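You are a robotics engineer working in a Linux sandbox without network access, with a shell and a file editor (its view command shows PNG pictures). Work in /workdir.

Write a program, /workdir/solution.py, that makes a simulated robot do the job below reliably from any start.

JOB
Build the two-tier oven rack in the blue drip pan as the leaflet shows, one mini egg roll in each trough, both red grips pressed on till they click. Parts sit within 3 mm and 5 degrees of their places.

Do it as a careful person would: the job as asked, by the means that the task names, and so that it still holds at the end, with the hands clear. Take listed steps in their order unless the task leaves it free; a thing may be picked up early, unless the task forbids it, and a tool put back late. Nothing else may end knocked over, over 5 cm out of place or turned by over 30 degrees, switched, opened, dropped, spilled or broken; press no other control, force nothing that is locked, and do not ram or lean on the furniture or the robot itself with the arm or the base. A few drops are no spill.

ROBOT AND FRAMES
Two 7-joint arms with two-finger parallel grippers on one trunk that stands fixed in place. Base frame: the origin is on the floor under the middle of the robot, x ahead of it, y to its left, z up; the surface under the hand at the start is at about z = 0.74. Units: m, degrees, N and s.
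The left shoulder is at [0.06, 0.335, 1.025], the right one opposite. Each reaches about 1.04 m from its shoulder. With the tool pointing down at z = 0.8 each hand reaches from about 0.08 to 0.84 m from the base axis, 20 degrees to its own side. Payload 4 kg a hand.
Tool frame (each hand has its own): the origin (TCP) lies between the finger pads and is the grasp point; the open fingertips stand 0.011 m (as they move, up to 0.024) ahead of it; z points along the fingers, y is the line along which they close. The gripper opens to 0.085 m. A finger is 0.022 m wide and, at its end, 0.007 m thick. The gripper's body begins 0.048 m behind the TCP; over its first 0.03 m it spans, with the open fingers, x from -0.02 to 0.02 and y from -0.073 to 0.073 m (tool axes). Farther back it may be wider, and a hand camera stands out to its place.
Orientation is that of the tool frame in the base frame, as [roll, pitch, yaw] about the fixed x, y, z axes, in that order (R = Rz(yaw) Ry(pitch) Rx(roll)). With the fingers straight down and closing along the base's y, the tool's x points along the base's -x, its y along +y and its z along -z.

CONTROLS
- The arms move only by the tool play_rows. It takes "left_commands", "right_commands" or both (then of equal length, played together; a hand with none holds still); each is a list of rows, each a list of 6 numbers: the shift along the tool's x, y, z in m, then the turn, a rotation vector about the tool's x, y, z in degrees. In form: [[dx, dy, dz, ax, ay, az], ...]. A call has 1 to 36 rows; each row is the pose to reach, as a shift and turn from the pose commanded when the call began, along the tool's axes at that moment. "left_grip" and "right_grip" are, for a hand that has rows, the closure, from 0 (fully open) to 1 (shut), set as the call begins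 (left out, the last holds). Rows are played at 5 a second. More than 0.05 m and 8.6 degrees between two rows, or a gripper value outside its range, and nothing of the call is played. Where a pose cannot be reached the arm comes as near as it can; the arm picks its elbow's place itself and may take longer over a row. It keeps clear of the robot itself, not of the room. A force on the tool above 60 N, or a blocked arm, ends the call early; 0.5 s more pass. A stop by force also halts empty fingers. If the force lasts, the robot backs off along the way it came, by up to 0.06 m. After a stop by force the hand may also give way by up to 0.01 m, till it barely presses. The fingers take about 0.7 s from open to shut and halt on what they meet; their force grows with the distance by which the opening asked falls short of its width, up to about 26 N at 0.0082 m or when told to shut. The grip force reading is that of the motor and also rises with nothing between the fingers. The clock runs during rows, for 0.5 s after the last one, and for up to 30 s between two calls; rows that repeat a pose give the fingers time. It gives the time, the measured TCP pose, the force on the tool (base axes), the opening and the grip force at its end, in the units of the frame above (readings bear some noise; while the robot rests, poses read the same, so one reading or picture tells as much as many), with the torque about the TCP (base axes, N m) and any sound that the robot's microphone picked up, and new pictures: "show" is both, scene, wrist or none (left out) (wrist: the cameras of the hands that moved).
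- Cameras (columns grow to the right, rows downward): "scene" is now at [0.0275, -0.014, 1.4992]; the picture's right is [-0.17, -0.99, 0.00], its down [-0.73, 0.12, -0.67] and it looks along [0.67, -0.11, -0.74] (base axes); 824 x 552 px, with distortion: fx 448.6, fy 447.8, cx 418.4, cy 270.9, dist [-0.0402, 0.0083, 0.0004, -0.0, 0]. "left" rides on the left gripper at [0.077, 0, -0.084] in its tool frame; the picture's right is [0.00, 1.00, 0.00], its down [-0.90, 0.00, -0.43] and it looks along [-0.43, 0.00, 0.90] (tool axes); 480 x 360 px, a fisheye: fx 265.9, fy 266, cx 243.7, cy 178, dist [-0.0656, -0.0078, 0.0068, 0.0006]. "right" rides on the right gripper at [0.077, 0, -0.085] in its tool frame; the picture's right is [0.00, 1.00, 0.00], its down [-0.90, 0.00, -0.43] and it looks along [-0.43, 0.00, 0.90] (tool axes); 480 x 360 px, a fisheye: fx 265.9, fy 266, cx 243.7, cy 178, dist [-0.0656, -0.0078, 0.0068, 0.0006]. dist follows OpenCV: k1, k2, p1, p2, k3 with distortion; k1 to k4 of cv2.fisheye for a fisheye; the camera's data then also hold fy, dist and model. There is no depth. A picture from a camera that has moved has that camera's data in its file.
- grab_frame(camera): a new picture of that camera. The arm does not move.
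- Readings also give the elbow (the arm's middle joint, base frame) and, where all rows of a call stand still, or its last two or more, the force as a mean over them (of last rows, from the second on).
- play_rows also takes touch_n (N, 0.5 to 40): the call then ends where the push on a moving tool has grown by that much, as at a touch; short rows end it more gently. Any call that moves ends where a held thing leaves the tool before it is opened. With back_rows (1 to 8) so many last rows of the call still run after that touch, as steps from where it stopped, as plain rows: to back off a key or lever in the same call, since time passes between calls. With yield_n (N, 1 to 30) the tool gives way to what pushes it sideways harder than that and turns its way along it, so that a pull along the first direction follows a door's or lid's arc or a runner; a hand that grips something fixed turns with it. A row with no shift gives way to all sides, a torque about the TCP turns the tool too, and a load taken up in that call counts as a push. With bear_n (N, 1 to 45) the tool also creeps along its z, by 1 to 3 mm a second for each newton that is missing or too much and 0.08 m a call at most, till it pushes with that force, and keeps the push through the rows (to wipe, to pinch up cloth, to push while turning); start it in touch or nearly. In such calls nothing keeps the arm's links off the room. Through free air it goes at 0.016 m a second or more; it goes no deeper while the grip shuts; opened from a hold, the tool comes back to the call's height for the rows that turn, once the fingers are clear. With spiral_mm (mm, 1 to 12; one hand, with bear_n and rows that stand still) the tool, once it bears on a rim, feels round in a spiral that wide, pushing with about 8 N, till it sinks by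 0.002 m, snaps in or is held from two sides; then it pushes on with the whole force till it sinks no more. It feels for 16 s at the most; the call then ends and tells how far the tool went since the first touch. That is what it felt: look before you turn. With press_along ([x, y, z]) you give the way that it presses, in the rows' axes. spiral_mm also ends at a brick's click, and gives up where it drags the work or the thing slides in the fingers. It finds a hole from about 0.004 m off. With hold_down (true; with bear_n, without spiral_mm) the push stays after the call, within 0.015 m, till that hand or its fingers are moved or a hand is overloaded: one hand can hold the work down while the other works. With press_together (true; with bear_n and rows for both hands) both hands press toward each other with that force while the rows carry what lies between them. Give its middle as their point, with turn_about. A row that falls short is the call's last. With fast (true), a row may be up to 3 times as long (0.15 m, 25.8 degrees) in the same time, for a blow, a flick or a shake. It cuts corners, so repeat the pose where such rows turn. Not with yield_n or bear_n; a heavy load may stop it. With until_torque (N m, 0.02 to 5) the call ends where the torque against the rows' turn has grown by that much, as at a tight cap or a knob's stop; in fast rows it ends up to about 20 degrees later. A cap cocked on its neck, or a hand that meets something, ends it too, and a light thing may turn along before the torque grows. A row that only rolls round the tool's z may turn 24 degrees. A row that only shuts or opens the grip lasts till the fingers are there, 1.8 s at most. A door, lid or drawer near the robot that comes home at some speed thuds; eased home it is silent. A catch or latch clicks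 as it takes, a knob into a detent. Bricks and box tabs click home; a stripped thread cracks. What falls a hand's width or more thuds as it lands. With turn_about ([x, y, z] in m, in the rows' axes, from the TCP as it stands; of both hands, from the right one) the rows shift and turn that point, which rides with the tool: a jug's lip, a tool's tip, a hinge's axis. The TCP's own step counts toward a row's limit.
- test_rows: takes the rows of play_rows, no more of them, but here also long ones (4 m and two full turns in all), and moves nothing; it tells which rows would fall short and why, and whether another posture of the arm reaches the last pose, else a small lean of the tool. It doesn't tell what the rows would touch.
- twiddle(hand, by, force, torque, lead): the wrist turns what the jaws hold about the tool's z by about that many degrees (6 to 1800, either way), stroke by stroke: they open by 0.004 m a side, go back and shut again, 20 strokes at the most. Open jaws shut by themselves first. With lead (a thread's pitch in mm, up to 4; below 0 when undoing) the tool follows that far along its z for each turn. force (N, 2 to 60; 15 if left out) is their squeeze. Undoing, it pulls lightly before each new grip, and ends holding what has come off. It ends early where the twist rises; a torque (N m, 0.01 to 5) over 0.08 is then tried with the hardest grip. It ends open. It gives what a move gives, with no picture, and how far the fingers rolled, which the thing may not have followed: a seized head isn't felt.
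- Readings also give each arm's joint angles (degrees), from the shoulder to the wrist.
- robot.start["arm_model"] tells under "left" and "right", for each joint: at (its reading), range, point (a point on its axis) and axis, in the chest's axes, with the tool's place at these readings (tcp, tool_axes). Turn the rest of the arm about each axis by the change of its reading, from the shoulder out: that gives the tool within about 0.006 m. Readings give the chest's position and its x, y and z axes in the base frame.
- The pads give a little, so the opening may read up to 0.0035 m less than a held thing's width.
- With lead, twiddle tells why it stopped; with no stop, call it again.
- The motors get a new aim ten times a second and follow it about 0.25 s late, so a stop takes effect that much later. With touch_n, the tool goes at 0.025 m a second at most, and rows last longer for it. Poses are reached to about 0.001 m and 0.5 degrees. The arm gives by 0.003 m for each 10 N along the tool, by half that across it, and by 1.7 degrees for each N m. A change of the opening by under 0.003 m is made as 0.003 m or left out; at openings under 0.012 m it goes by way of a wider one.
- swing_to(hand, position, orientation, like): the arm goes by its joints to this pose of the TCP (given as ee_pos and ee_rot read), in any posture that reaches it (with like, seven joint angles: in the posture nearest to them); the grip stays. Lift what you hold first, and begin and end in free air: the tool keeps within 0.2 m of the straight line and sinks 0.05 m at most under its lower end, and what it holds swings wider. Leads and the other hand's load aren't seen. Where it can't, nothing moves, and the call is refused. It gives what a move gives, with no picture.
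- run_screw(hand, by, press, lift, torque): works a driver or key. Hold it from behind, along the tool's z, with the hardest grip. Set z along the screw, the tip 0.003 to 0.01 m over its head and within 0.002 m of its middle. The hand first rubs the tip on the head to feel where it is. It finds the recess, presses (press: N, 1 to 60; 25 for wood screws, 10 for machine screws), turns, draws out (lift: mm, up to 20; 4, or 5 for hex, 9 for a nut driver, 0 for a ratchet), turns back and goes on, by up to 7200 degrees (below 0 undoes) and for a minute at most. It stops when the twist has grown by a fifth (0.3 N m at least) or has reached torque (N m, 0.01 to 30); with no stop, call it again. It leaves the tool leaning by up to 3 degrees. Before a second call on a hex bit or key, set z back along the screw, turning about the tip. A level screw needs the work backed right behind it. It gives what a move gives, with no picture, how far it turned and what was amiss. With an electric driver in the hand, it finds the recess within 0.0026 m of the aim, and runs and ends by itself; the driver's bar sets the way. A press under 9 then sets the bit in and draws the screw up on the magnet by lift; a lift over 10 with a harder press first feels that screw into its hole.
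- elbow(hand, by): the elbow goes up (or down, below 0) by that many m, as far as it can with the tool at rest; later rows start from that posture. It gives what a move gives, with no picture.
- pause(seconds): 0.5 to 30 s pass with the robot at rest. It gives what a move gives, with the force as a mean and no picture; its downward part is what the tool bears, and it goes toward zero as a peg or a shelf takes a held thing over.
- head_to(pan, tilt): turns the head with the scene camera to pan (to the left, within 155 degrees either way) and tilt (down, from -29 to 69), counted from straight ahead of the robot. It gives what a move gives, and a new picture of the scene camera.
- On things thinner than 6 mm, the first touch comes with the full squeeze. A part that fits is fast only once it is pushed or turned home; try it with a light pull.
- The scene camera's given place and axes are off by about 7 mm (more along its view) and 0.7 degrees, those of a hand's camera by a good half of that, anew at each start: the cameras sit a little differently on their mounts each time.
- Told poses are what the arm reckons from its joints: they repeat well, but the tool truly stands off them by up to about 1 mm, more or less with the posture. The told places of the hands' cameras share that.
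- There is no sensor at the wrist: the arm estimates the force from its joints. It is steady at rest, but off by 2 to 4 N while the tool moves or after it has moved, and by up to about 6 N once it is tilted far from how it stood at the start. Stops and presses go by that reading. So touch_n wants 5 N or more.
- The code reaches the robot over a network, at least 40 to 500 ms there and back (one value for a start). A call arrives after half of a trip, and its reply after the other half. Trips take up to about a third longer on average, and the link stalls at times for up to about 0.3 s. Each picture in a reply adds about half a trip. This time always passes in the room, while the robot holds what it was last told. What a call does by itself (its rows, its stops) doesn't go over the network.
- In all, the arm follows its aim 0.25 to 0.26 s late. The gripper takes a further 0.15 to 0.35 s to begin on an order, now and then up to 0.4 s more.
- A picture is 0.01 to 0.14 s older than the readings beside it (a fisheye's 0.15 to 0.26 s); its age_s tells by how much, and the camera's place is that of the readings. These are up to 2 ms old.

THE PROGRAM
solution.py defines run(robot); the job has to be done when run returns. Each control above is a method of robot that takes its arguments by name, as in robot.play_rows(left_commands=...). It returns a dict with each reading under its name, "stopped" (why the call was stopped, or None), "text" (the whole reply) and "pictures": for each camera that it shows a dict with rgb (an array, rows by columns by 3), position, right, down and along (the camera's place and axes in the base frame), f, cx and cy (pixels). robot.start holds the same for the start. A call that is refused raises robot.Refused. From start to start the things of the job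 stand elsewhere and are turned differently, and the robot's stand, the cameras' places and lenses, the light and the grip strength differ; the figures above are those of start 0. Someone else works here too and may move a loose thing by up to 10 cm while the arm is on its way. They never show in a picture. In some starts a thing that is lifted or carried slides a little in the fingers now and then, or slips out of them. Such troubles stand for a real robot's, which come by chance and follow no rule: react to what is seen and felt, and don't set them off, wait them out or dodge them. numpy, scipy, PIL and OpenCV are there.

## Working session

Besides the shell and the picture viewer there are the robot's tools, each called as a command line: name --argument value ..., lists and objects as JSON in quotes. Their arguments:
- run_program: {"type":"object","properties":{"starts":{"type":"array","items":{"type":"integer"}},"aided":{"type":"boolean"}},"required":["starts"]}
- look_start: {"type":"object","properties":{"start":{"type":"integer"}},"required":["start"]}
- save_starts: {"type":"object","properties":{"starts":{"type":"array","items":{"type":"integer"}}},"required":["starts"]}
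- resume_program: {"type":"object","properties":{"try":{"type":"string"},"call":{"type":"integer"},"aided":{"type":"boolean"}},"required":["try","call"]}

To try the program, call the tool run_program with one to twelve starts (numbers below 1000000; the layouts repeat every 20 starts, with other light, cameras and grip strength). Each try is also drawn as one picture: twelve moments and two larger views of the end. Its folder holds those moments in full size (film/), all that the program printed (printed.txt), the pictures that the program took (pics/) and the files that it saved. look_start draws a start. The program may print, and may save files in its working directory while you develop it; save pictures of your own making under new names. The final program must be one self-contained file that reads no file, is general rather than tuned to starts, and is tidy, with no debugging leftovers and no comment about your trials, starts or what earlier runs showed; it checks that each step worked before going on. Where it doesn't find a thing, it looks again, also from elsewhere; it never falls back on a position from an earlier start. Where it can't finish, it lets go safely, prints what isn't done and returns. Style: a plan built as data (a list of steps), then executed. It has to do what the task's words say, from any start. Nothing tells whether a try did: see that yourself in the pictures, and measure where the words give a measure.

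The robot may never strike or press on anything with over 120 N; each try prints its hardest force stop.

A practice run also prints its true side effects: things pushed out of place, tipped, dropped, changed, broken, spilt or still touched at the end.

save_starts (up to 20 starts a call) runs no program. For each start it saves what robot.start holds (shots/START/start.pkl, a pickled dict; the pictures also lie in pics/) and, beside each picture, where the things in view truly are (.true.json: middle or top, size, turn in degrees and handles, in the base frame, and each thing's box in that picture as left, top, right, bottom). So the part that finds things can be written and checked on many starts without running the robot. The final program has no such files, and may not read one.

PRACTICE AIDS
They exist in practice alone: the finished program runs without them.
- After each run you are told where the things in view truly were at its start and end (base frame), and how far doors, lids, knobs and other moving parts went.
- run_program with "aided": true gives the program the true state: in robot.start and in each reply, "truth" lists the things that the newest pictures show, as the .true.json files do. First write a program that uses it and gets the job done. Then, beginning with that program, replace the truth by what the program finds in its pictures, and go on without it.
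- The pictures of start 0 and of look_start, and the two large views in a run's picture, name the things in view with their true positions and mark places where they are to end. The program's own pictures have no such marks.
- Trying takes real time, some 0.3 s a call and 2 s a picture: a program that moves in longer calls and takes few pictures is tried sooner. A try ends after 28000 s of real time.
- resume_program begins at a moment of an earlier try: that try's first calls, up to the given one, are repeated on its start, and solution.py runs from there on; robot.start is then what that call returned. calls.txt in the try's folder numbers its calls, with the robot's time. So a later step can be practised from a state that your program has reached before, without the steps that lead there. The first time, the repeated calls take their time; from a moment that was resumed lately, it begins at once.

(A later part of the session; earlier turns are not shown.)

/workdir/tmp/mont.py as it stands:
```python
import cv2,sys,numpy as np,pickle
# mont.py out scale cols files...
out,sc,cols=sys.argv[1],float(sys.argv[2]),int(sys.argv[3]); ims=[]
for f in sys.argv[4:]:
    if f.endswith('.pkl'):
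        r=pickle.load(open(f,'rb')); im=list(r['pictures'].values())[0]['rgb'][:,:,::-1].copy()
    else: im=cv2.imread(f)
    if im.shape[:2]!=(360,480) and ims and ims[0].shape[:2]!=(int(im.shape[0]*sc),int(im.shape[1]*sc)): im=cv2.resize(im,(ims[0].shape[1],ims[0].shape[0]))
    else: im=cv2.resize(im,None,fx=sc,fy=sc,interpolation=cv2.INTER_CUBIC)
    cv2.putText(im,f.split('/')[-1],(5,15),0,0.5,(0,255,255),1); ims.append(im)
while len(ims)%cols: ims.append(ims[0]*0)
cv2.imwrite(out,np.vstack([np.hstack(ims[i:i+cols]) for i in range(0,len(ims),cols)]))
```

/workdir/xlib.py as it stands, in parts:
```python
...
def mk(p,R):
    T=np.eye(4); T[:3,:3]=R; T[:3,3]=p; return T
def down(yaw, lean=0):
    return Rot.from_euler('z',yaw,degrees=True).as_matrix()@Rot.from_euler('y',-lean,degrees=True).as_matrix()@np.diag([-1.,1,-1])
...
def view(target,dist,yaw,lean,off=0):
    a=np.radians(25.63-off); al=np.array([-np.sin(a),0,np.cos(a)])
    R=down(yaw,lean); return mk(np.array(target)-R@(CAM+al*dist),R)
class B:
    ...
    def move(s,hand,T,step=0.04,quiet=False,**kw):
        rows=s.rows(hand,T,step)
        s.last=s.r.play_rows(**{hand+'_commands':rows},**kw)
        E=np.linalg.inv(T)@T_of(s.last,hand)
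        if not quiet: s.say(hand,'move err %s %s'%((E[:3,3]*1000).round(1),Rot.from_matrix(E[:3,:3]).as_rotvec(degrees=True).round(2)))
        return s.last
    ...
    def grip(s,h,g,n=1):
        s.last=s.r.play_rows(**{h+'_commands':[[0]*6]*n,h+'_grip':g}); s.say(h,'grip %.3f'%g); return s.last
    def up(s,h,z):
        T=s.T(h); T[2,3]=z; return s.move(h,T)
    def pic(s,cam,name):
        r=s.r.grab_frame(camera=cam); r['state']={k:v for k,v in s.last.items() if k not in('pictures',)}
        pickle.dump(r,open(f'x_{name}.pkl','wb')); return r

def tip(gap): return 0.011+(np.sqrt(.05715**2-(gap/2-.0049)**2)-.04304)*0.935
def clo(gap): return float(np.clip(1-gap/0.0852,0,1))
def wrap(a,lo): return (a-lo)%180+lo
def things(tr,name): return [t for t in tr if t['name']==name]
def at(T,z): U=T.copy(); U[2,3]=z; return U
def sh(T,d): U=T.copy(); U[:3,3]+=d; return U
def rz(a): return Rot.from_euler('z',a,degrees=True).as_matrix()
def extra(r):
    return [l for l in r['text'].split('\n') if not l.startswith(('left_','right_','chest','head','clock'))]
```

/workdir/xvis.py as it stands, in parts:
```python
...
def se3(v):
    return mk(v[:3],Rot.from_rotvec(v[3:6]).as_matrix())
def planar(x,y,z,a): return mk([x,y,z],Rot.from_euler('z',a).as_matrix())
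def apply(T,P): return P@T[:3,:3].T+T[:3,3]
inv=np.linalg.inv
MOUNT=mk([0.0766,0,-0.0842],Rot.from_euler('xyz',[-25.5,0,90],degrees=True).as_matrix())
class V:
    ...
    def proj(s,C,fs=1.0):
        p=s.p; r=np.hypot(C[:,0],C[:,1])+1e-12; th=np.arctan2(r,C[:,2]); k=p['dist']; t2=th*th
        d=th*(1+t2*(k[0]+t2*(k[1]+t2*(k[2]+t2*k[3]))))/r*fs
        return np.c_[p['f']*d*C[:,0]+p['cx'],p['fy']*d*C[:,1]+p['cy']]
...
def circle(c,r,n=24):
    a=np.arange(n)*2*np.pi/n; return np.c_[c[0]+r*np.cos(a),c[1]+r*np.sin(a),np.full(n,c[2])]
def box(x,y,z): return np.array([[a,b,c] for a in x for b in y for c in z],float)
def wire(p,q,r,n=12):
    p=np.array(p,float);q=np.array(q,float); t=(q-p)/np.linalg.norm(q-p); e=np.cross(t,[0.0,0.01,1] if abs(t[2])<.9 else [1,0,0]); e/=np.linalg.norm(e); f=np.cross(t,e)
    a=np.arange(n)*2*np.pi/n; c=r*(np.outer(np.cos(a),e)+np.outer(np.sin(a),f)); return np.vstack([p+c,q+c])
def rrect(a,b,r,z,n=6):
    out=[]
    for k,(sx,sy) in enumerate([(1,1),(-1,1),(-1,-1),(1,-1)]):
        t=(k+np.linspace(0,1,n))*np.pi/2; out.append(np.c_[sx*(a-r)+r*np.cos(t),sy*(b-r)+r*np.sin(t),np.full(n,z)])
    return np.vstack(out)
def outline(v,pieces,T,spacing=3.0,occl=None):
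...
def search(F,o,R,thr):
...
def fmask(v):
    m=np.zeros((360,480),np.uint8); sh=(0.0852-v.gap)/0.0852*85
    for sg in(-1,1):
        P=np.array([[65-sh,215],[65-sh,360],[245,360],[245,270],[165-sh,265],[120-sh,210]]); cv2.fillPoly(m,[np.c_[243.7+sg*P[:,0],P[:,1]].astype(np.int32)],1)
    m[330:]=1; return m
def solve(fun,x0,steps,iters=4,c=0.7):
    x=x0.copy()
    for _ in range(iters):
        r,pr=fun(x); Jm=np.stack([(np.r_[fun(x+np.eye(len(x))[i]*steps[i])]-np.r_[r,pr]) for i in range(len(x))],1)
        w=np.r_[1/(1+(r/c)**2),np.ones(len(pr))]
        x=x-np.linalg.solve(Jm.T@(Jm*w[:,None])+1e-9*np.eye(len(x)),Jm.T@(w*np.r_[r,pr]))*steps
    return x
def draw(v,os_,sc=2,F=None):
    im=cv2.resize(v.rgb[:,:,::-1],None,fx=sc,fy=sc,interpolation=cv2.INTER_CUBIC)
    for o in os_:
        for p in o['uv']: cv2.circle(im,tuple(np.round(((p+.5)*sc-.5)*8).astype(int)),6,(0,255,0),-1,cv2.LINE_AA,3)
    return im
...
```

View /workdir/tmp/a.png

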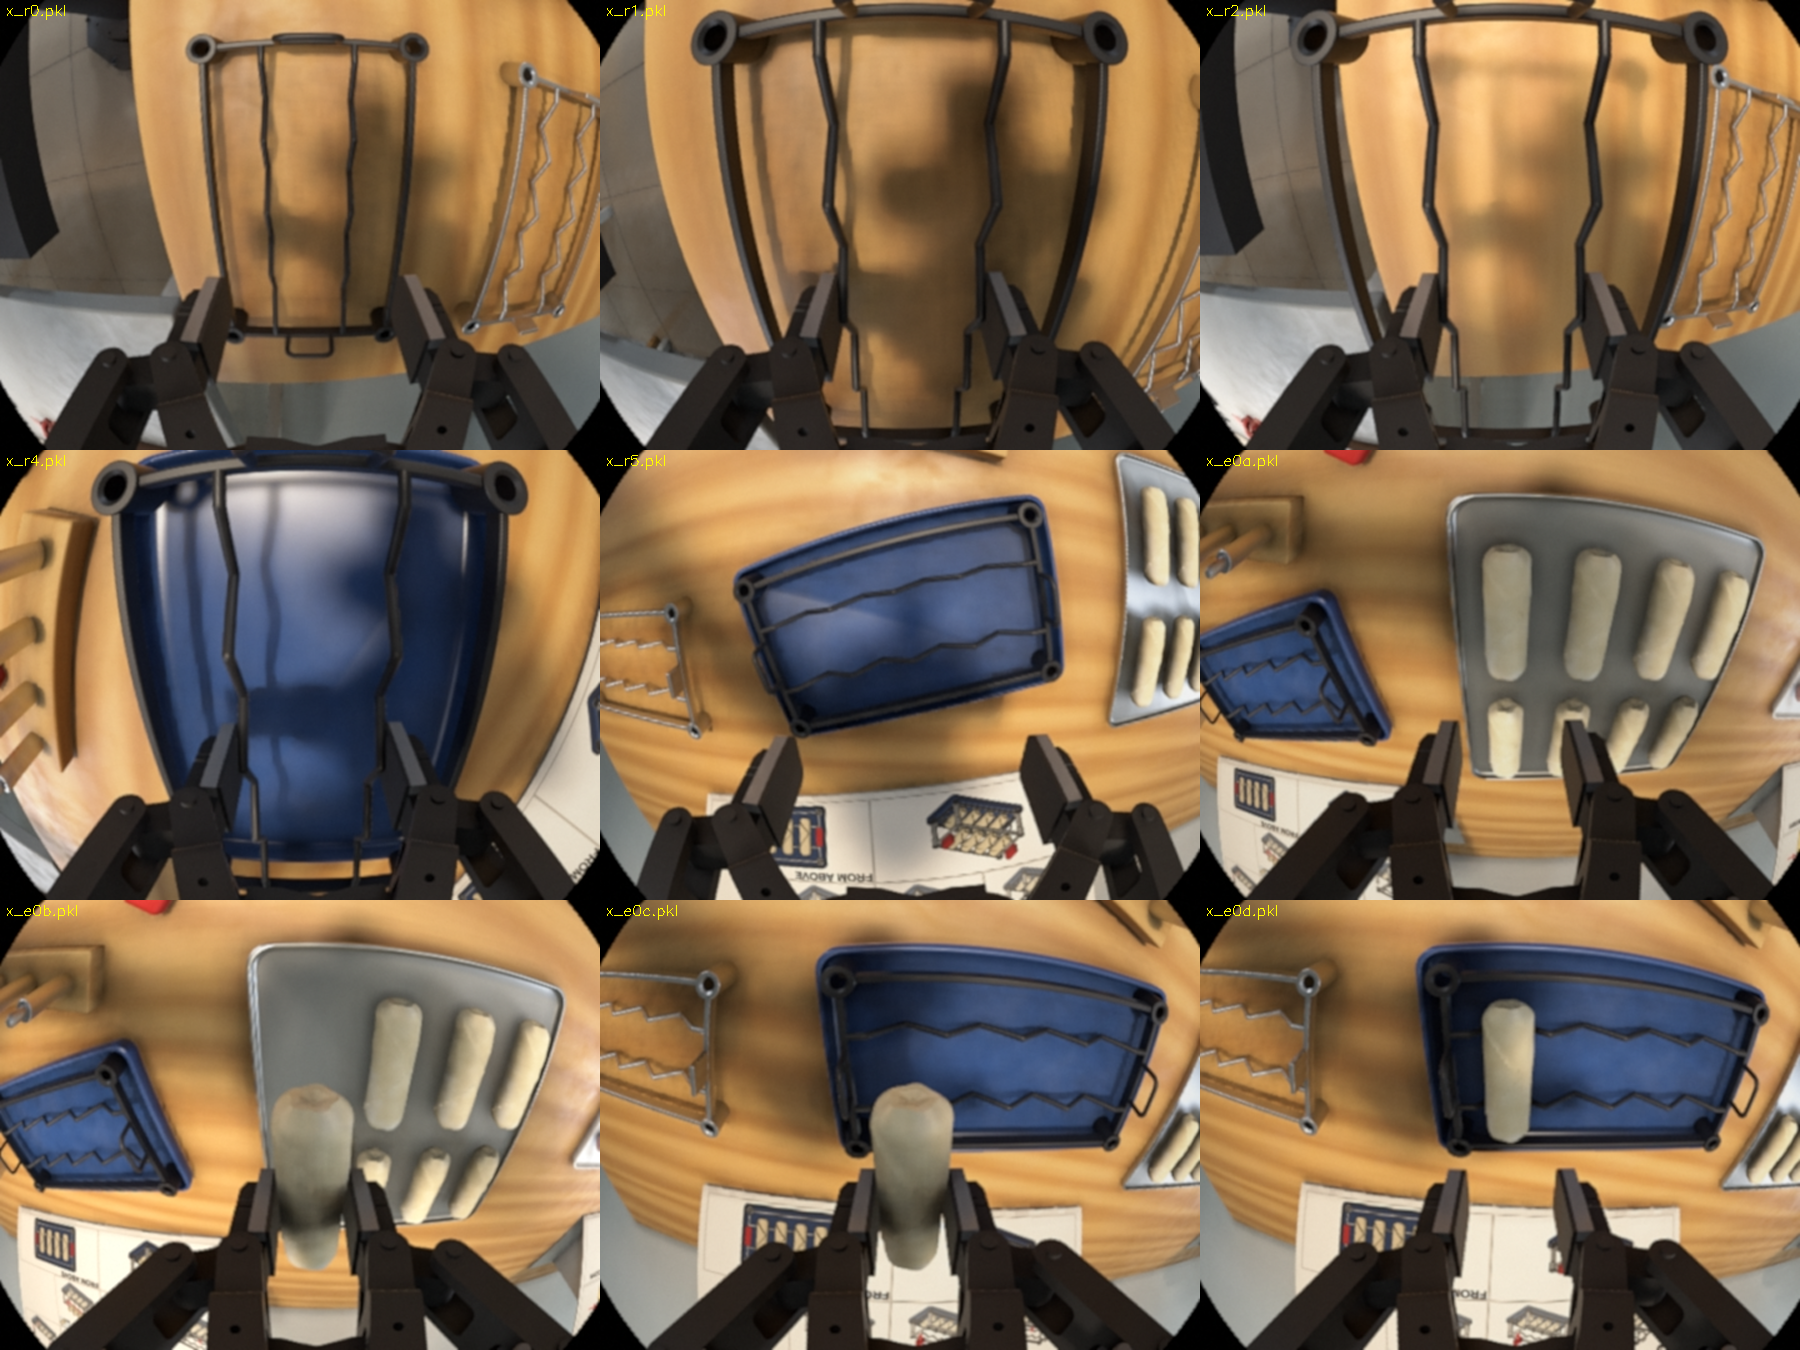

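```bash
cd /workdir; cat > solution.py <<'E'
import sys; sys.path.insert(0,'/workdir')
from xlib import *
def run(robot):
    b=B(robot); h='right'; tr=robot.start['truth']
    show=lambda r,n,c=None: print(n,[(t['centre'],t['yaw'],t['tilt'],t['foot_top_z']) for t in things(r['truth'],n) if c is None or np.linalg.norm(np.array(t['centre'])[:2]-c[:2])<.02])
    # finger profile
    b.move('left',mk([0.45,0.42,1.0],down(0)))
    b.move(h,mk([0.45,-0.05,1.0],down(-90)),right_grip=clo(.030))
    b.move('left',view([0.45,-0.05,1.0],0.27,-90,45,0)); b.pic('left','prof0')
    b.move('left',mk([0.35,0.5,1.0],down(0)))
    rk=things(tr,'black lower rack')[0]; pan=things(tr,'blue drip pan')[0]
    G=mk(rk['centre'][:2]+[0.748+tip(.053)],down(wrap(rk['yaw'],-170)))
    b.move(h,at(G,0.86),right_grip=clo(.064),quiet=True)
    b.move(h,G,0.02,quiet=True); b.grip(h,1)
    b.up(h,0.87)
    py=wrap(pan['yaw'],-170)
    P=mk(pan['centre'][:2]+[G[2,3]],down(py))
    b.move(h,at(P,0.87),quiet=True)
    b.move(h,sh(P,[0,0,0.01]),0.02,quiet=True)
    b.move(h,sh(P,[0,0,-0.005]),0.002,touch_n=5)
    b.grip(h,clo(.064)); b.up(h,0.9)
    rolls=sorted(things(tr,'mini egg roll'),key=lambda t:np.hypot(t['centre'][0]-.06,t['centre'][1]+.335))
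    for k in range(4):
        t=rolls[k]; G=mk(t['centre'],down(wrap(t['yaw'],-90),15)); G[:3,3]-=G[:3,2]*(tip(.026)-.005)
        b.move(h,at(G,0.87),right_grip=clo(.038),quiet=True)
        b.move(h,G,0.02)
        b.grip(h,clo([.0245,.024,.0235,.023][k]))
        b.up(h,0.87)
        c=np.array(pan['centre'][:2]+[0.7695])+rz(py)@[(1.5-k)*.044,0,0]
        P=mk(c,down(py+90,15)); P[:3,3]-=P[:3,2]*(tip(.026)-.005)
        b.move(h,at(P,0.87),quiet=True)
        b.move(h,P,0.02); b.grip(h,clo(.031)); b.up(h,0.87); r=b.pic(h,f'e{k}d')
        print(c); show(r,'mini egg roll',c); show(r,'black lower rack')
    rk=things(r['truth'],'black lower rack')[0]
    legs=sorted(things(tr,'rack leg'),key=lambda t:-t['centre'][1])
    for k,(sx,sy) in enumerate([(1,1),(-1,1),(1,-1),(-1,-1)]):
        t=legs[k]; G=mk(t['centre'][:2]+[0.788],down(wrap(t['yaw'],-170),10)); G[:3,3]-=G[:3,2]*(tip(.013)-.010)
        b.move(h,at(G,0.90),right_grip=clo(.030),quiet=True); b.pic(h,f'l{k}a')
        b.move(h,G,0.02); b.grip(h,1); b.pic(h,f'l{k}b')
        b.move(h,sh(G,[0,0,0.03]),0.005); b.up(h,0.90); r=b.pic(h,f'l{k}c'); show(r,'rack leg')
        c=np.array(rk['centre'][:2]+[0.788+0.010])+rz(py)@[sx*.1,sy*.058,0]
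        P=mk(c,down(0,10)); P[:3,3]-=P[:3,2]*(tip(.013)-.010)
        b.move(h,at(P,0.90),quiet=True); b.pic(h,f'l{k}d')
        b.move(h,sh(P,[0,0,0.02]),0.02); b.pic(h,f'l{k}e'); print('goal',P[:3,3])
        b.move(h,sh(P,[0,0,-0.005]),0.002,touch_n=8); print(extra(b.last)[1:])
        b.grip(h,clo(.03)); b.up(h,0.90); r=b.pic(h,f'l{k}f'); print(c); show(r,'rack leg',c); show(r,'black lower rack')
    b.move(h,view(pan['centre'],0.27,0,10,10),right_grip=0); r=b.pic(h,'l5')
E
```

```text
(no output)
```

run_program --starts '[0]' --aided true

```text
start 0: the program ran to its end; ended at 203 s after 116 calls; force stops 0; side effects: none; picture: runs/006_start0/film.png
truly, at the start (base frame, m): blue drip pan middle [0.626, -0.146, 0.749], turned -76.0 degrees; black lower rack middle [0.457, -0.426, 0.763], turned -94.0 degrees; silver upper rack middle [0.653, -0.443, 0.762], turned -95.0 degrees; rack leg middle [0.479, -0.093, 0.783], turned -99.0 degrees; rack leg middle [0.473, -0.132, 0.783], turned -99.0 degrees; rack leg middle [0.466, -0.172, 0.783], turned -99.0 degrees; rack leg middle [0.459, -0.211, 0.783], turned -99.0 degrees; mini egg roll middle [0.518, 0.224, 0.757], turned 7.0 degrees; mini egg roll middle [0.524, 0.172, 0.757], turned 7.0 degrees; mini egg roll middle [0.53, 0.121, 0.757], turned 7.0 degrees; mini egg roll middle [0.536, 0.069, 0.757], turned 7.0 degrees; mini egg roll middle [0.637, 0.238, 0.757], turned 7.0 degrees; mini egg roll middle [0.643, 0.186, 0.757], turned 7.0 degrees; mini egg roll middle [0.649, 0.134, 0.757], turned 7.0 degrees; mini egg roll middle [0.655, 0.083, 0.757], turned 7.0 degrees; red grip middle [0.39, -0.178, 0.748], turned 45.0 degrees
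truly, at the end (base frame, m): blue drip pan middle [0.626, -0.146, 0.749], turned -76.0 degrees; black lower rack middle [0.625, -0.144, 0.767], turned -76.0 degrees; silver upper rack middle [0.653, -0.443, 0.762], turned -95.0 degrees; rack leg middle [0.705, -0.227, 0.793], turned -1.0 degrees; rack leg middle [0.658, -0.033, 0.793], turned -1.0 degrees; rack leg middle [0.592, -0.255, 0.793], turned 0.0 degrees; rack leg middle [0.545, -0.061, 0.793], turned -1.0 degrees; mini egg roll middle [0.611, -0.08, 0.769], turned 14.0 degrees; mini egg roll middle [0.621, -0.123, 0.769], turned 14.0 degrees; mini egg roll middle [0.631, -0.166, 0.769], turned 14.0 degrees; mini egg roll middle [0.641, -0.208, 0.769], turned 14.0 degrees; mini egg roll middle [0.637, 0.238, 0.757], turned 7.0 degrees; mini egg roll middle [0.643, 0.186, 0.757], turned 7.0 degrees; mini egg roll middle [0.649, 0.134, 0.757], turned 7.0 degrees; mini egg roll middle [0.655, 0.083, 0.757], turned 7.0 degrees; red grip middle [0.39, -0.178, 0.748], turned 45.0 degrees
row's line, as far along as the tool got []
["stopped in row 14 (right hand): the force on the tool changed by as much as was asked; the commanded pose now lies on the row's line, as far along as the tool got"]
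grip 0.648 [0.59, -0.2558, 0.8119] F [-1.2, -0.4, 2.1] M [0.15, -0.18, 0.1] gap 0.0296 0.0 None []
move err [0.2 0.4 0.2] [-0.  -0.1 -0. ] [0.5898, -0.2554, 0.8998] F [-1.2, -0.3, -1.0] M [0.16, -0.1, 0.12] gap 0.0296 0.0 None []
[ 0.59291504 -0.25606104  0.798     ]
rack leg [([0.592, -0.255, 0.793], 0.0, 0, [0.756, 0.83])]
black lower rack [([0.625, -0.144, 0.767], -76.0, 0, [0.744, 0.791])]
move err [ 0.2 -0.9  1. ] [ 0.07 -0.   -0.2 ] [0.4585, -0.2084, 0.8009] F [0.0, 0.0, 2.8] M [0.11, -0.08, 0.11] gap 0.0296 0.1 None []
grip 1.000 [0.4585, -0.2085, 0.8011] F [0.1, -0.1, 3.1] M [0.1, -0.06, 0.11] gap 0.0148 26.1 None []
move err [0.2 0.3 0.1] [ 0.17 -0.4   0.39] [0.4597, -0.2084, 0.8318] F [-0.6, -1.0, -1.6] M [0.1, -0.04, 0.04] gap 0.0148 25.7 None []
move err [-0.3 -0.7 -0.5] [-0.4  0.1  0. ] [0.459, -0.2085, 0.9005] F [-1.0, -0.7, -0.9] M [0.06, -0.24, -0.05] gap 0.0148 25.7 None []
rack leg [([0.705, -0.227, 0.793], -1.0, 0, [0.756, 0.83]), ([0.658, -0.033, 0.793], -1.0, 0, [0.756, 0.83]), ([0.592, -0.255, 0.793], 0.0, 0, [0.756, 0.83]), ([0.458, -0.211, 0.882], -100.0, 1, [0.845, 0.919])]
move err [-0.1 -0.2 -0.6] [ 0.38 -0.1  -0.1 ] [0.5421, -0.0622, 0.8326] F [0.6, -1.7, 0.2] M [0.33, 0.02, 0.12] gap 0.0148 25.4 None []
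goal [ 0.54206973 -0.0620019   0.8119566 ]
move err [-0.5 -0.3 -4.1] [-0.1 -0.1 -0. ] [0.5418, -0.0623, 0.8111] F [0.1, -0.4, 0.1] M [0.15, -0.04, 0.07] gap 0.0148 25.1 stopped in row 14 (right hand): the force on the tool changed by as much as was asked; the commanded pose now lies on the row's line, as far along as the tool got []
["stopped in row 14 (right hand): the force on the tool changed by as much as was asked; the commanded pose now lies on the row's line, as far along as the tool got"]
grip 0.648 [0.5418, -0.0623, 0.8111] F [0.2, -0.2, -0.1] M [0.15, -0.05, 0.08] gap 0.0296 0.0 None []
move err [-0.2  0.  -0.1] [-0.  0.  0.] [0.542, -0.0623, 0.9001] F [0.5, 1.0, -0.7] M [-0.12, 0.07, 0.19] gap 0.0296 0.1 None []
[ 0.54453066 -0.0620019   0.798     ]
rack leg [([0.545, -0.061, 0.793], -1.0, 0, [0.756, 0.83])]
black lower rack [([0.625, -0.144, 0.767], -76.0, 0, [0.744, 0.791])]
move err [-0.1  0.1  0.2] [-0.02 -0.2  -0.1 ] [0.5999, -0.1459, 0.9219] F [-1.1, 0.2, 0.5] M [0.01, -0.14, 0.15] gap 0.0852 0.0 None []
```

```bash
cd /workdir; grep -E "^(mini|black|rack|grip|\[ 0|goal)" runs/006_start0/printed.txt | cut -c1-200 | head -40; R=runs/006_start0; python3 tmp/mont.py tmp/a.png 1.25 3 $R/x_prof0.pkl $R/x_l0a.pkl $R/x_l0b.pkl $R/x_l0c.pkl $R/x_l0d.pkl $R/x_l0e.pkl $R/x_l2d.pkl $R/x_l2e.pkl $R/x_l5.pkl
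```

```text
grip 1.000 [0.4572, -0.4257, 0.7688] F [-0.4, -0.5, -0.1] M [-0.14, -0.1, -0.09] gap 0.054 25.7 None []
grip 0.249 [0.6258, -0.1462, 0.7728] F [-1.5, -1.0, 1.3] M [0.15, -0.34, 0.13] gap 0.0644 0.2 None []
grip 0.712 [0.5321, 0.0681, 0.7752] F [-1.5, -2.1, 3.1] M [0.32, -0.08, 0.17] gap 0.0248 1.0 None []
grip 0.636 [0.6373, -0.2108, 0.7878] F [0.3, -0.9, 1.0] M [0.24, 0.12, 0.21] gap 0.0308 0.0 None []
[ 0.64196685 -0.21003952  0.7695    ]
mini egg roll [([0.642, -0.209, 0.769], 14.0, 1, [0.756, 0.783])]
black lower rack [([0.625, -0.145, 0.767], -76.0, 0, [0.744, 0.791])]
grip 0.718 [0.5254, 0.1201, 0.7751] F [-1.3, -0.4, 2.1] M [0.17, -0.1, 0.14] gap 0.0244 1.8 None []
grip 0.636 [0.6271, -0.1673, 0.7871] F [-1.3, 0.2, 1.2] M [-0.1, -0.09, 0.16] gap 0.0312 0.0 None []
[ 0.63132228 -0.16734651  0.7695    ]
mini egg roll [([0.632, -0.166, 0.769], 14.0, 3, [0.755, 0.783])]
black lower rack [([0.625, -0.145, 0.767], -76.0, 0, [0.744, 0.791])]
grip 0.724 [0.5191, 0.1715, 0.775] F [-0.3, 0.3, 2.3] M [0.14, -0.01, 0.09] gap 0.024 2.0 None []
grip 0.636 [0.6157, -0.1258, 0.7879] F [-1.0, -0.1, 0.5] M [0.0, -0.12, 0.1] gap 0.0308 0.1 None []
[ 0.62067772 -0.12465349  0.7695    ]
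mini egg roll [([0.621, -0.124, 0.769], 14.0, 3, [0.755, 0.783])]
black lower rack [([0.625, -0.145, 0.767], -76.0, 0, [0.744, 0.791])]
grip 0.730 [0.5133, 0.2241, 0.7761] F [0.4, -1.1, 1.7] M [0.3, 0.22, 0.15] gap 0.024 2.2 None []
grip 0.636 [0.6054, -0.0831, 0.7864] F [-1.7, 0.2, 1.8] M [0.08, 0.0, 0.24] gap 0.0308 0.1 None []
[ 0.61003315 -0.08196048  0.7695    ]
mini egg roll [([0.61, -0.081, 0.769], 14.0, 1, [0.756, 0.783])]
black lower rack [([0.625, -0.145, 0.767], -76.0, 0, [0.744, 0.791])]
grip 1.000 [0.4797, -0.0913, 0.8023] F [-0.8, -1.3, 1.2] M [0.18, -0.24, -0.07] gap 0.0148 26.0 None []
rack leg [([0.479, -0.092, 0.88], -99.0, 1, [0.843, 0.917]), ([0.473, -0.132, 0.783], -99.0, 0, [0.746, 0.82]), ([0.466, -0.172, 0.783], -99.0, 0, [0.746, 0.82]), ([0.459, -0.211, 0.783], -99.0, 0, [0
goal [ 0.70300842 -0.2279981   0.8119566 ]
grip 0.648 [0.7039, -0.2273, 0.8122] F [-1.2, -1.6, 0.9] M [0.37, -0.17, 0.23] gap 0.0296 0.0 None []
[ 0.70546934 -0.2279981   0.798     ]
rack leg [([0.706, -0.226, 0.793], 0.0, 0, [0.756, 0.83])]
black lower rack [([0.625, -0.145, 0.767], -76.0, 0, [0.744, 0.791])]
grip 1.000 [0.4734, -0.1295, 0.8015] F [-1.1, 0.4, 1.7] M [0.05, -0.11, 0.06] gap 0.0148 26.3 None []
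rack leg [([0.706, -0.226, 0.793], 0.0, 0, [0.756, 0.83]), ([0.472, -0.132, 0.882], -99.0, 0, [0.845, 0.919]), ([0.466, -0.172, 0.783], -99.0, 0, [0.746, 0.82]), ([0.459, -0.211, 0.783], -99.0, 0, [0.
goal [ 0.65462404 -0.03393896  0.8119566 ]
grip 0.648 [0.6543, -0.0341, 0.8111] F [-0.1, -0.1, 1.7] M [0.02, -0.05, 0.18] gap 0.0296 0.0 None []
[ 0.65708496 -0.03393896  0.798     ]
rack leg [([0.658, -0.033, 0.793], -1.0, 0, [0.756, 0.83])]
black lower rack [([0.626, -0.144, 0.767], -76.0, 0, [0.744, 0.791])]
grip 1.000 [0.4658, -0.1703, 0.8019] F [-1.5, 0.1, 2.0] M [0.0, -0.36, 0.19] gap 0.0148 25.8 None []
rack leg [([0.706, -0.226, 0.793], -1.0, 0, [0.756, 0.83]), ([0.658, -0.033, 0.793], -1.0, 0, [0.756, 0.83]), ([0.466, -0.17, 0.881], -100.0, 1, [0.844, 0.919]), ([0.459, -0.211, 0.783], -100.0, 0, [0
goal [ 0.59045411 -0.25606104  0.8119566 ]
grip 0.648 [0.59, -0.2558, 0.8119] F [-1.2, -0.4, 2.1] M [0.15, -0.18, 0.1] gap 0.0296 0.0 None []
```

View /workdir/tmp/a.png

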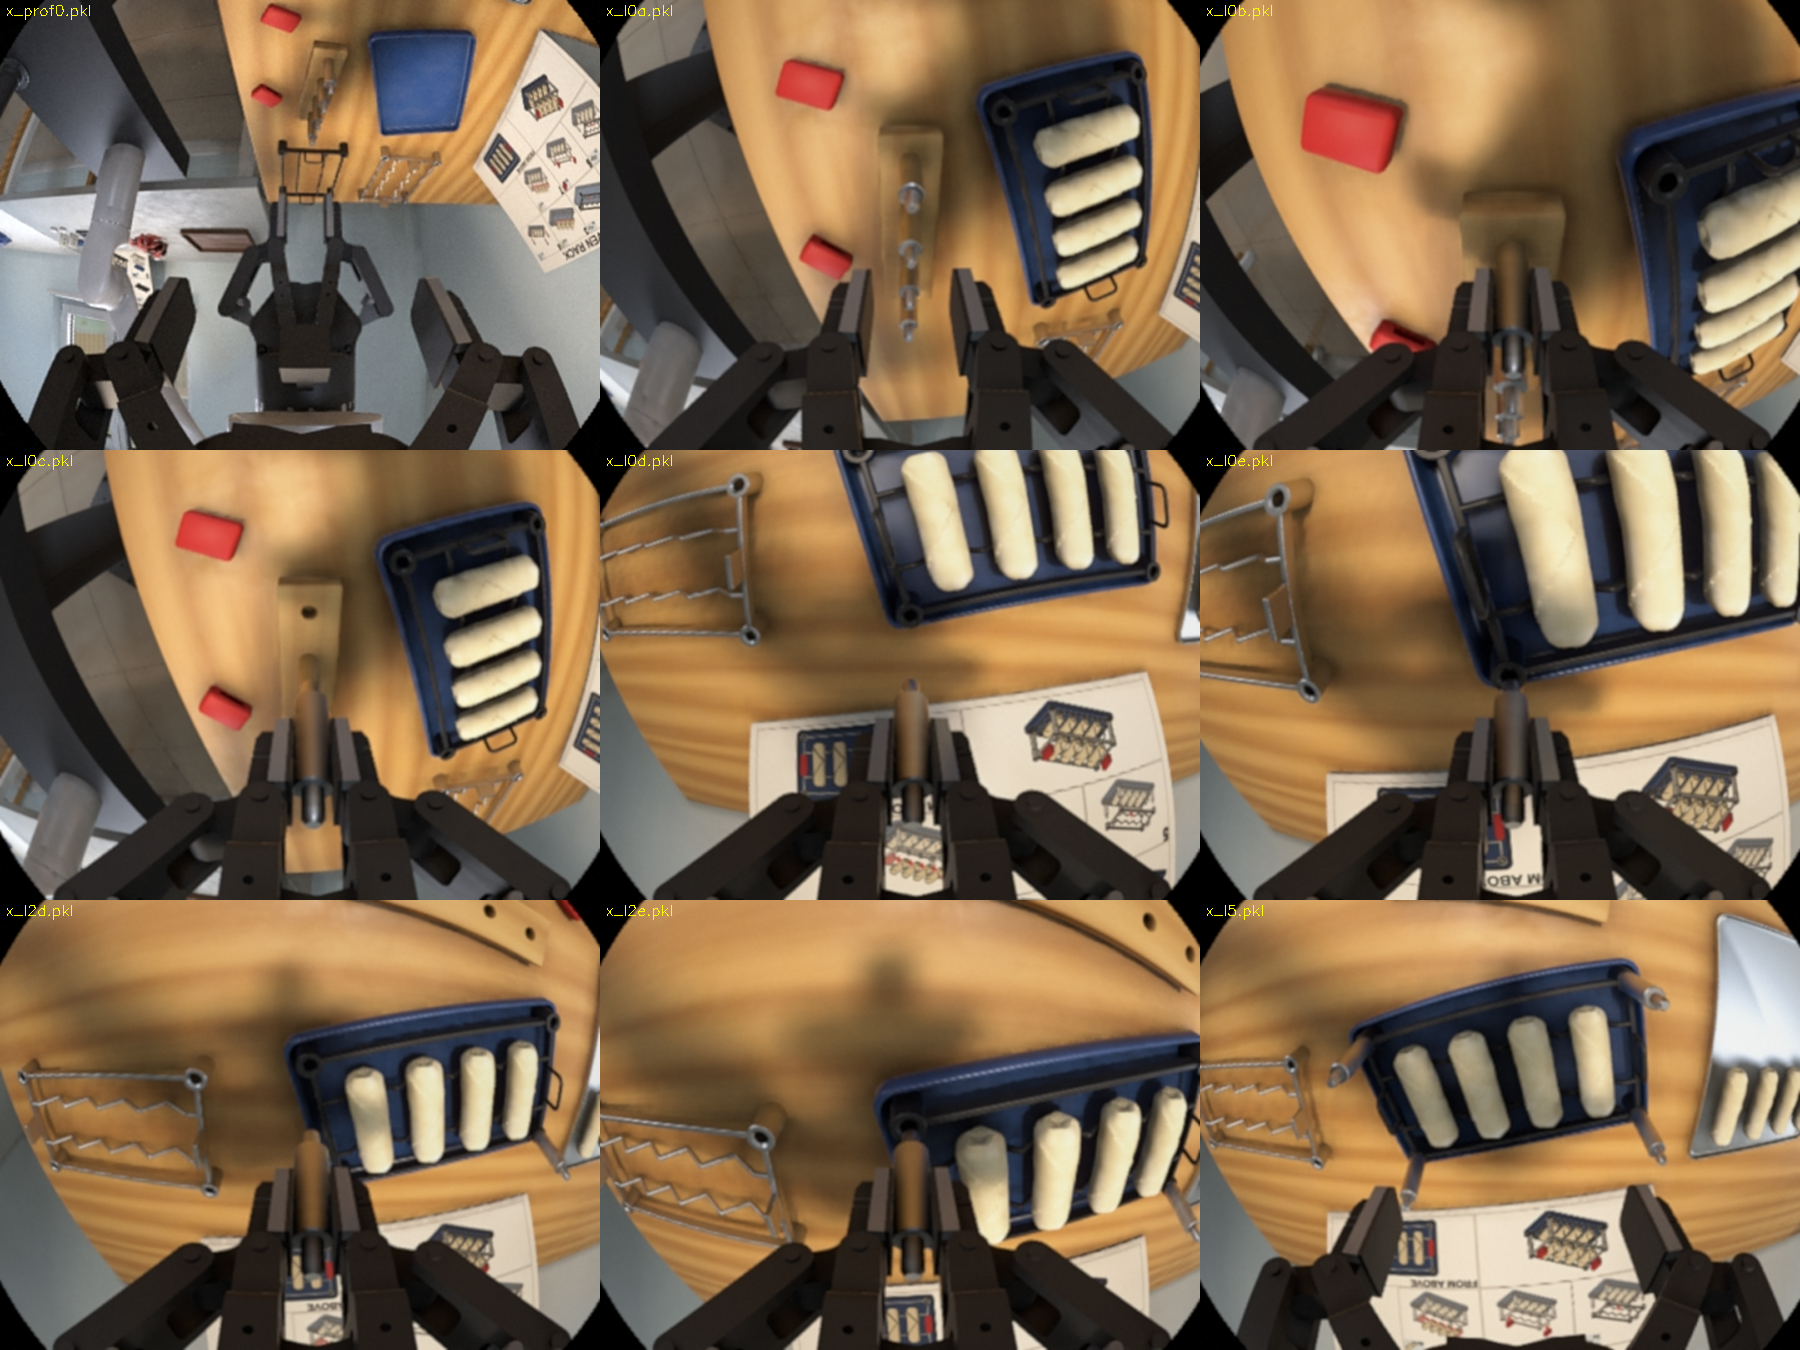

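```bash
cd /workdir; cat >> xvis.py <<'E'
def silver(g):
    X,Y,R,H,b1,w,wy,wr,zp,zt,pt,tw,th,tt=[g[k]/1000 for k in 'X Y R H b1 w wy wr zp zt pt tw th tt'.split()]
    P=[]
    for sx in(1,-1):
        for sy in(1,-1): P.append(circle([sx*X,sy*Y,H],R))
    for s in(1,-1):
        P.append(box([-X,X],[s*Y-w,s*Y+w],[b1])); 
        for q in (1,-1): P.append(box([s*X-w,s*X+w],[q*tw,q*Y],[b1]))
        pts=[(-X,zp)]+[(pt*k/2,zp if k%2==0 else zt) for k in range(-4,5)]+[(X,zp)]
        for a,b in zip(pts,pts[1:]): P.append(wire([a[0],s*wy,a[1]],[b[0],s*wy,b[1]],wr))
        P.append(box([s*X-tt,s*X+tt],[-tw,tw],[th]))
    return P
def pan(g):
    a,b,r,h,a0,b0,r0,h0=[g[k]/1000 for k in 'a b r h a0 b0 r0 h0'.split()]
    return [np.vstack([rrect(a,b,r,h),rrect(a0,b0,r0,h0)])]
def rbox(a,b,c,r,n=4):
    return np.vstack([rrect(a-r+r*np.cos(t),b-r+r*np.cos(t),r*np.cos(t)+1e-5,s*(c-r+r*np.sin(t)),n) for s in(1,-1) for t in np.linspace(0,np.pi/2,n)])
def grip(g): return [rbox(g['a']/1e3,g['b']/1e3,g['c']/1e3,g['r']/1e3)]
def roll(g):
    L,R,e,re=[g[k]/1000 for k in 'L R e re'.split()]
    return [np.vstack([circle([0,0,s*z],r)[:,[2,0,1]] for s in(1,-1) for z,r in[(L-e,R),(L-e*.3,R-(R-re)*.3),(L,re)]])]
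def grey(v):
    a=v.rgb.astype(np.float32); return 255*(a.min(2)+4)/(a.max(2)+8)
def blue(v):
    a=v.rgb.astype(np.float32); return a[...,2]-a[...,0]
def red(v):
    a=v.rgb.astype(np.float32); return 255*(a[...,0]-a[...,1])/(a[...,0]+a[...,1]+10)
def cream(v):
    a=v.rgb.astype(np.float32); return a[...,0]-a[...,2]
def geomfit(vs,model,g0,feat,pose,mount,fixed=(),Rs=(10,8,6,4,3,2,2,2),thr=6,zfree=False,show=None):
    keys=[k for k in g0 if k not in fixed]; n=len(vs)
    def unpack(x):
        g=dict(g0); g.update({k:x[5+i] for i,k in enumerate(keys)})
        O=planar(*x[:4]); d=x[5+len(keys):].reshape(n,3)
        return g,[inv(mk(e,np.eye(3))@v.tool@MOUNT@mount)@O for v,e in zip(vs,d)]
    x=np.r_[pose[:3],np.radians(pose[3]),0,[g0[k] for k in keys],np.zeros(3*n)]
    steps=np.r_[np.full(4,1e-5),.01,np.full(len(keys),.01),np.full(3*n,1e-5)]
    Fs=[feat(v) for v in vs]
    for it,R in enumerate(Rs):
        g,Ts=unpack(x); pcs=model(g)
        os_=[search(F,outline(v,pcs,T,occl=fmask(v)),R,thr) for v,F,T in zip(vs,Fs,Ts)]
        def res(x):
            g,Ts=unpack(x); A=np.vstack(model(g))
            return [((v.proj(apply(T,A[o['I']]*(1-o['W'][:,None])+A[o['J']]*o['W'][:,None]))-o['hit'])*o['n']).sum(1)+x[4] for v,T,o in zip(vs,Ts,os_)]
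        def fun(x):
            k=30 if it<3 else .2
            return np.concatenate(res(x)),np.r_[k*(x[5:5+len(keys)]-[g0[k] for k in keys]),(x[2]-pose[2])*(1e2 if zfree else 1e6),x[4]*10,x[5+len(keys):]*4000]
        x=solve(fun,x,steps,3,c=max(.5,R/4))
    r=res(x); print('pose',(x[:3]*1000).round(2),np.degrees(x[3]).round(2),'dil',x[4].round(2),{k:round(float(a),2) for k,a in zip(keys,x[5:])})
    print('  mad',np.array([np.median(abs(a))*1.48 for a in r]).round(2))
    return [draw(v,[o],1.3) for v,o in zip(vs,os_)]
def sheet(ims,out,cols=3):
    ims=list(ims)
    while len(ims)%cols: ims.append(ims[0]*0)
    cv2.imwrite(out,np.vstack([np.hstack(ims[i:i+cols]) for i in range(0,len(ims),cols)]))
E
cat > tmp/g1.py <<'E'
import sys; sys.path.insert(0,'/workdir')
from xvis import *
M=se3(np.r_[-.00241,-.0019,.00088,np.radians([.28,-.06,.47])])
def L(*a): return [V(f'runs/{x.split(":")[0]}_start0/x_{x.split(":")[1]}.pkl') for x in a]
ims=[]
ims+=geomfit(L('003:silver0','003:silver1','003:silver2','005:r0','006:l0d','006:l2d','006:l2e'),silver,dict(X=100,Y=58,R=8.5,H=25.5,b1=24,w=1.5,wy=25,wr=1.4,zp=22,zt=6.5,pt=44,tw=13,th=44,tt=1.5),grey,[.653,-.443,.74,-95],M,thr=10)[:3]
ims+=geomfit(L('003:pan0','003:legs0','003:legs1','003:grip0','003:silver1'),pan,dict(a=116,b=74,r=12,h=17,a0=114,b0=72,r0=10,h0=1),blue,[.626,-.146,.74,-76],M)[:2]
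ims+=geomfit(L('006:l0a','006:l0b','006:l0c','003:grip1','003:grip2','003:grip0'),grip,dict(a=22,b=14,c=8,r=4),red,[.40,-.045,.748,-30],M,Rs=(25,15,8,4,3,2,2,2))[1:5:2]
ims+=geomfit(L('006:l0a','006:l0c','003:silver1','003:black2','004:cal00','004:cal02'),grip,dict(a=22,b=14,c=8,r=4),red,[.39,-.178,.748,-45],M)[:1]
ims+=geomfit(L('005:e0a','005:e0b','003:grip0','003:grip1'),roll,dict(L=44,R=13,e=8,re=7),cream,[.530,.121,.757,7],M,zfree=True)[:1]
sheet(ims,'tmp/a.png')
E
python3 tmp/g1.py
```

```text
pose [ 652.42 -443.66  740.  ] -95.43 dil 0.55 {'X': 99.77, 'Y': 57.86, 'R': 8.9, 'H': 25.32, 'b1': 22.79, 'w': 1.67, 'wy': 25.02, 'wr': 1.09, 'zp': 22.67, 'zt': 7.34, 'pt': 44.03, 'tw': 11.75, 'th': 42.78, 'tt': 1.79}
  mad [0.46 0.5  0.47 0.34 0.38 0.33 0.33]
pose [ 626.14 -146.39  740.  ] -76.46 dil -0.04 {'a': 115.63, 'b': 74.0, 'r': 12.49, 'h': 16.99, 'a0': 119.07, 'b0': 71.61, 'r0': 15.59, 'h0': 2.08}
  mad [0.22 0.28 0.23 0.27 0.24]
pose [405.29 -49.99 748.  ] -30.65 dil -0.0 {'a': 20.96, 'b': 14.01, 'c': 3.5, 'r': 3.15}
  mad [0.72 0.48 0.45 0.3  0.17 0.23]Traceback (most recent call last):
  File "/workdir/tmp/g1.py", line 9, in <module>
    ims+=geomfit(L('006:l0a','006:l0c','003:silver1','003:black2','004:cal00','004:cal02'),grip,dict(a=22,b=14,c=8,r=4),red,[.39,-.178,.748,-45],M)[:1]
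         ~~~~~~~^^^^^^^^^^^^^^^^^^^^^^^^^^^^^^^^^^^^^^^^^^^^^^^^^^^^^^^^^^^^^^^^^^^^^^^^^^^^^^^^^^^^^^^^^^^^^^^^^^^^^^^^^^^^^^^^^^^^^^^^^^^^^^^^^^^
  File "/workdir/xvis.py", line 142, in geomfit
    os_=[search(F,outline(v,pcs,T,occl=fmask(v)),R,thr) for v,F,T in zip(vs,Fs,Ts)]
                  ~~~~~~~^^^^^^^^^^^^^^^^^^^^^^^
  File "/workdir/xvis.py", line 49, in outline
    I,J,W,K=map(np.concatenate,(I,J,W,K)); C=apply(T,np.vstack(pieces)); P=C[I]*(1-W[:,None])+C[J]*W[:,None]
    ^^^^^^^
ValueError: need at least one array to concatenate
```

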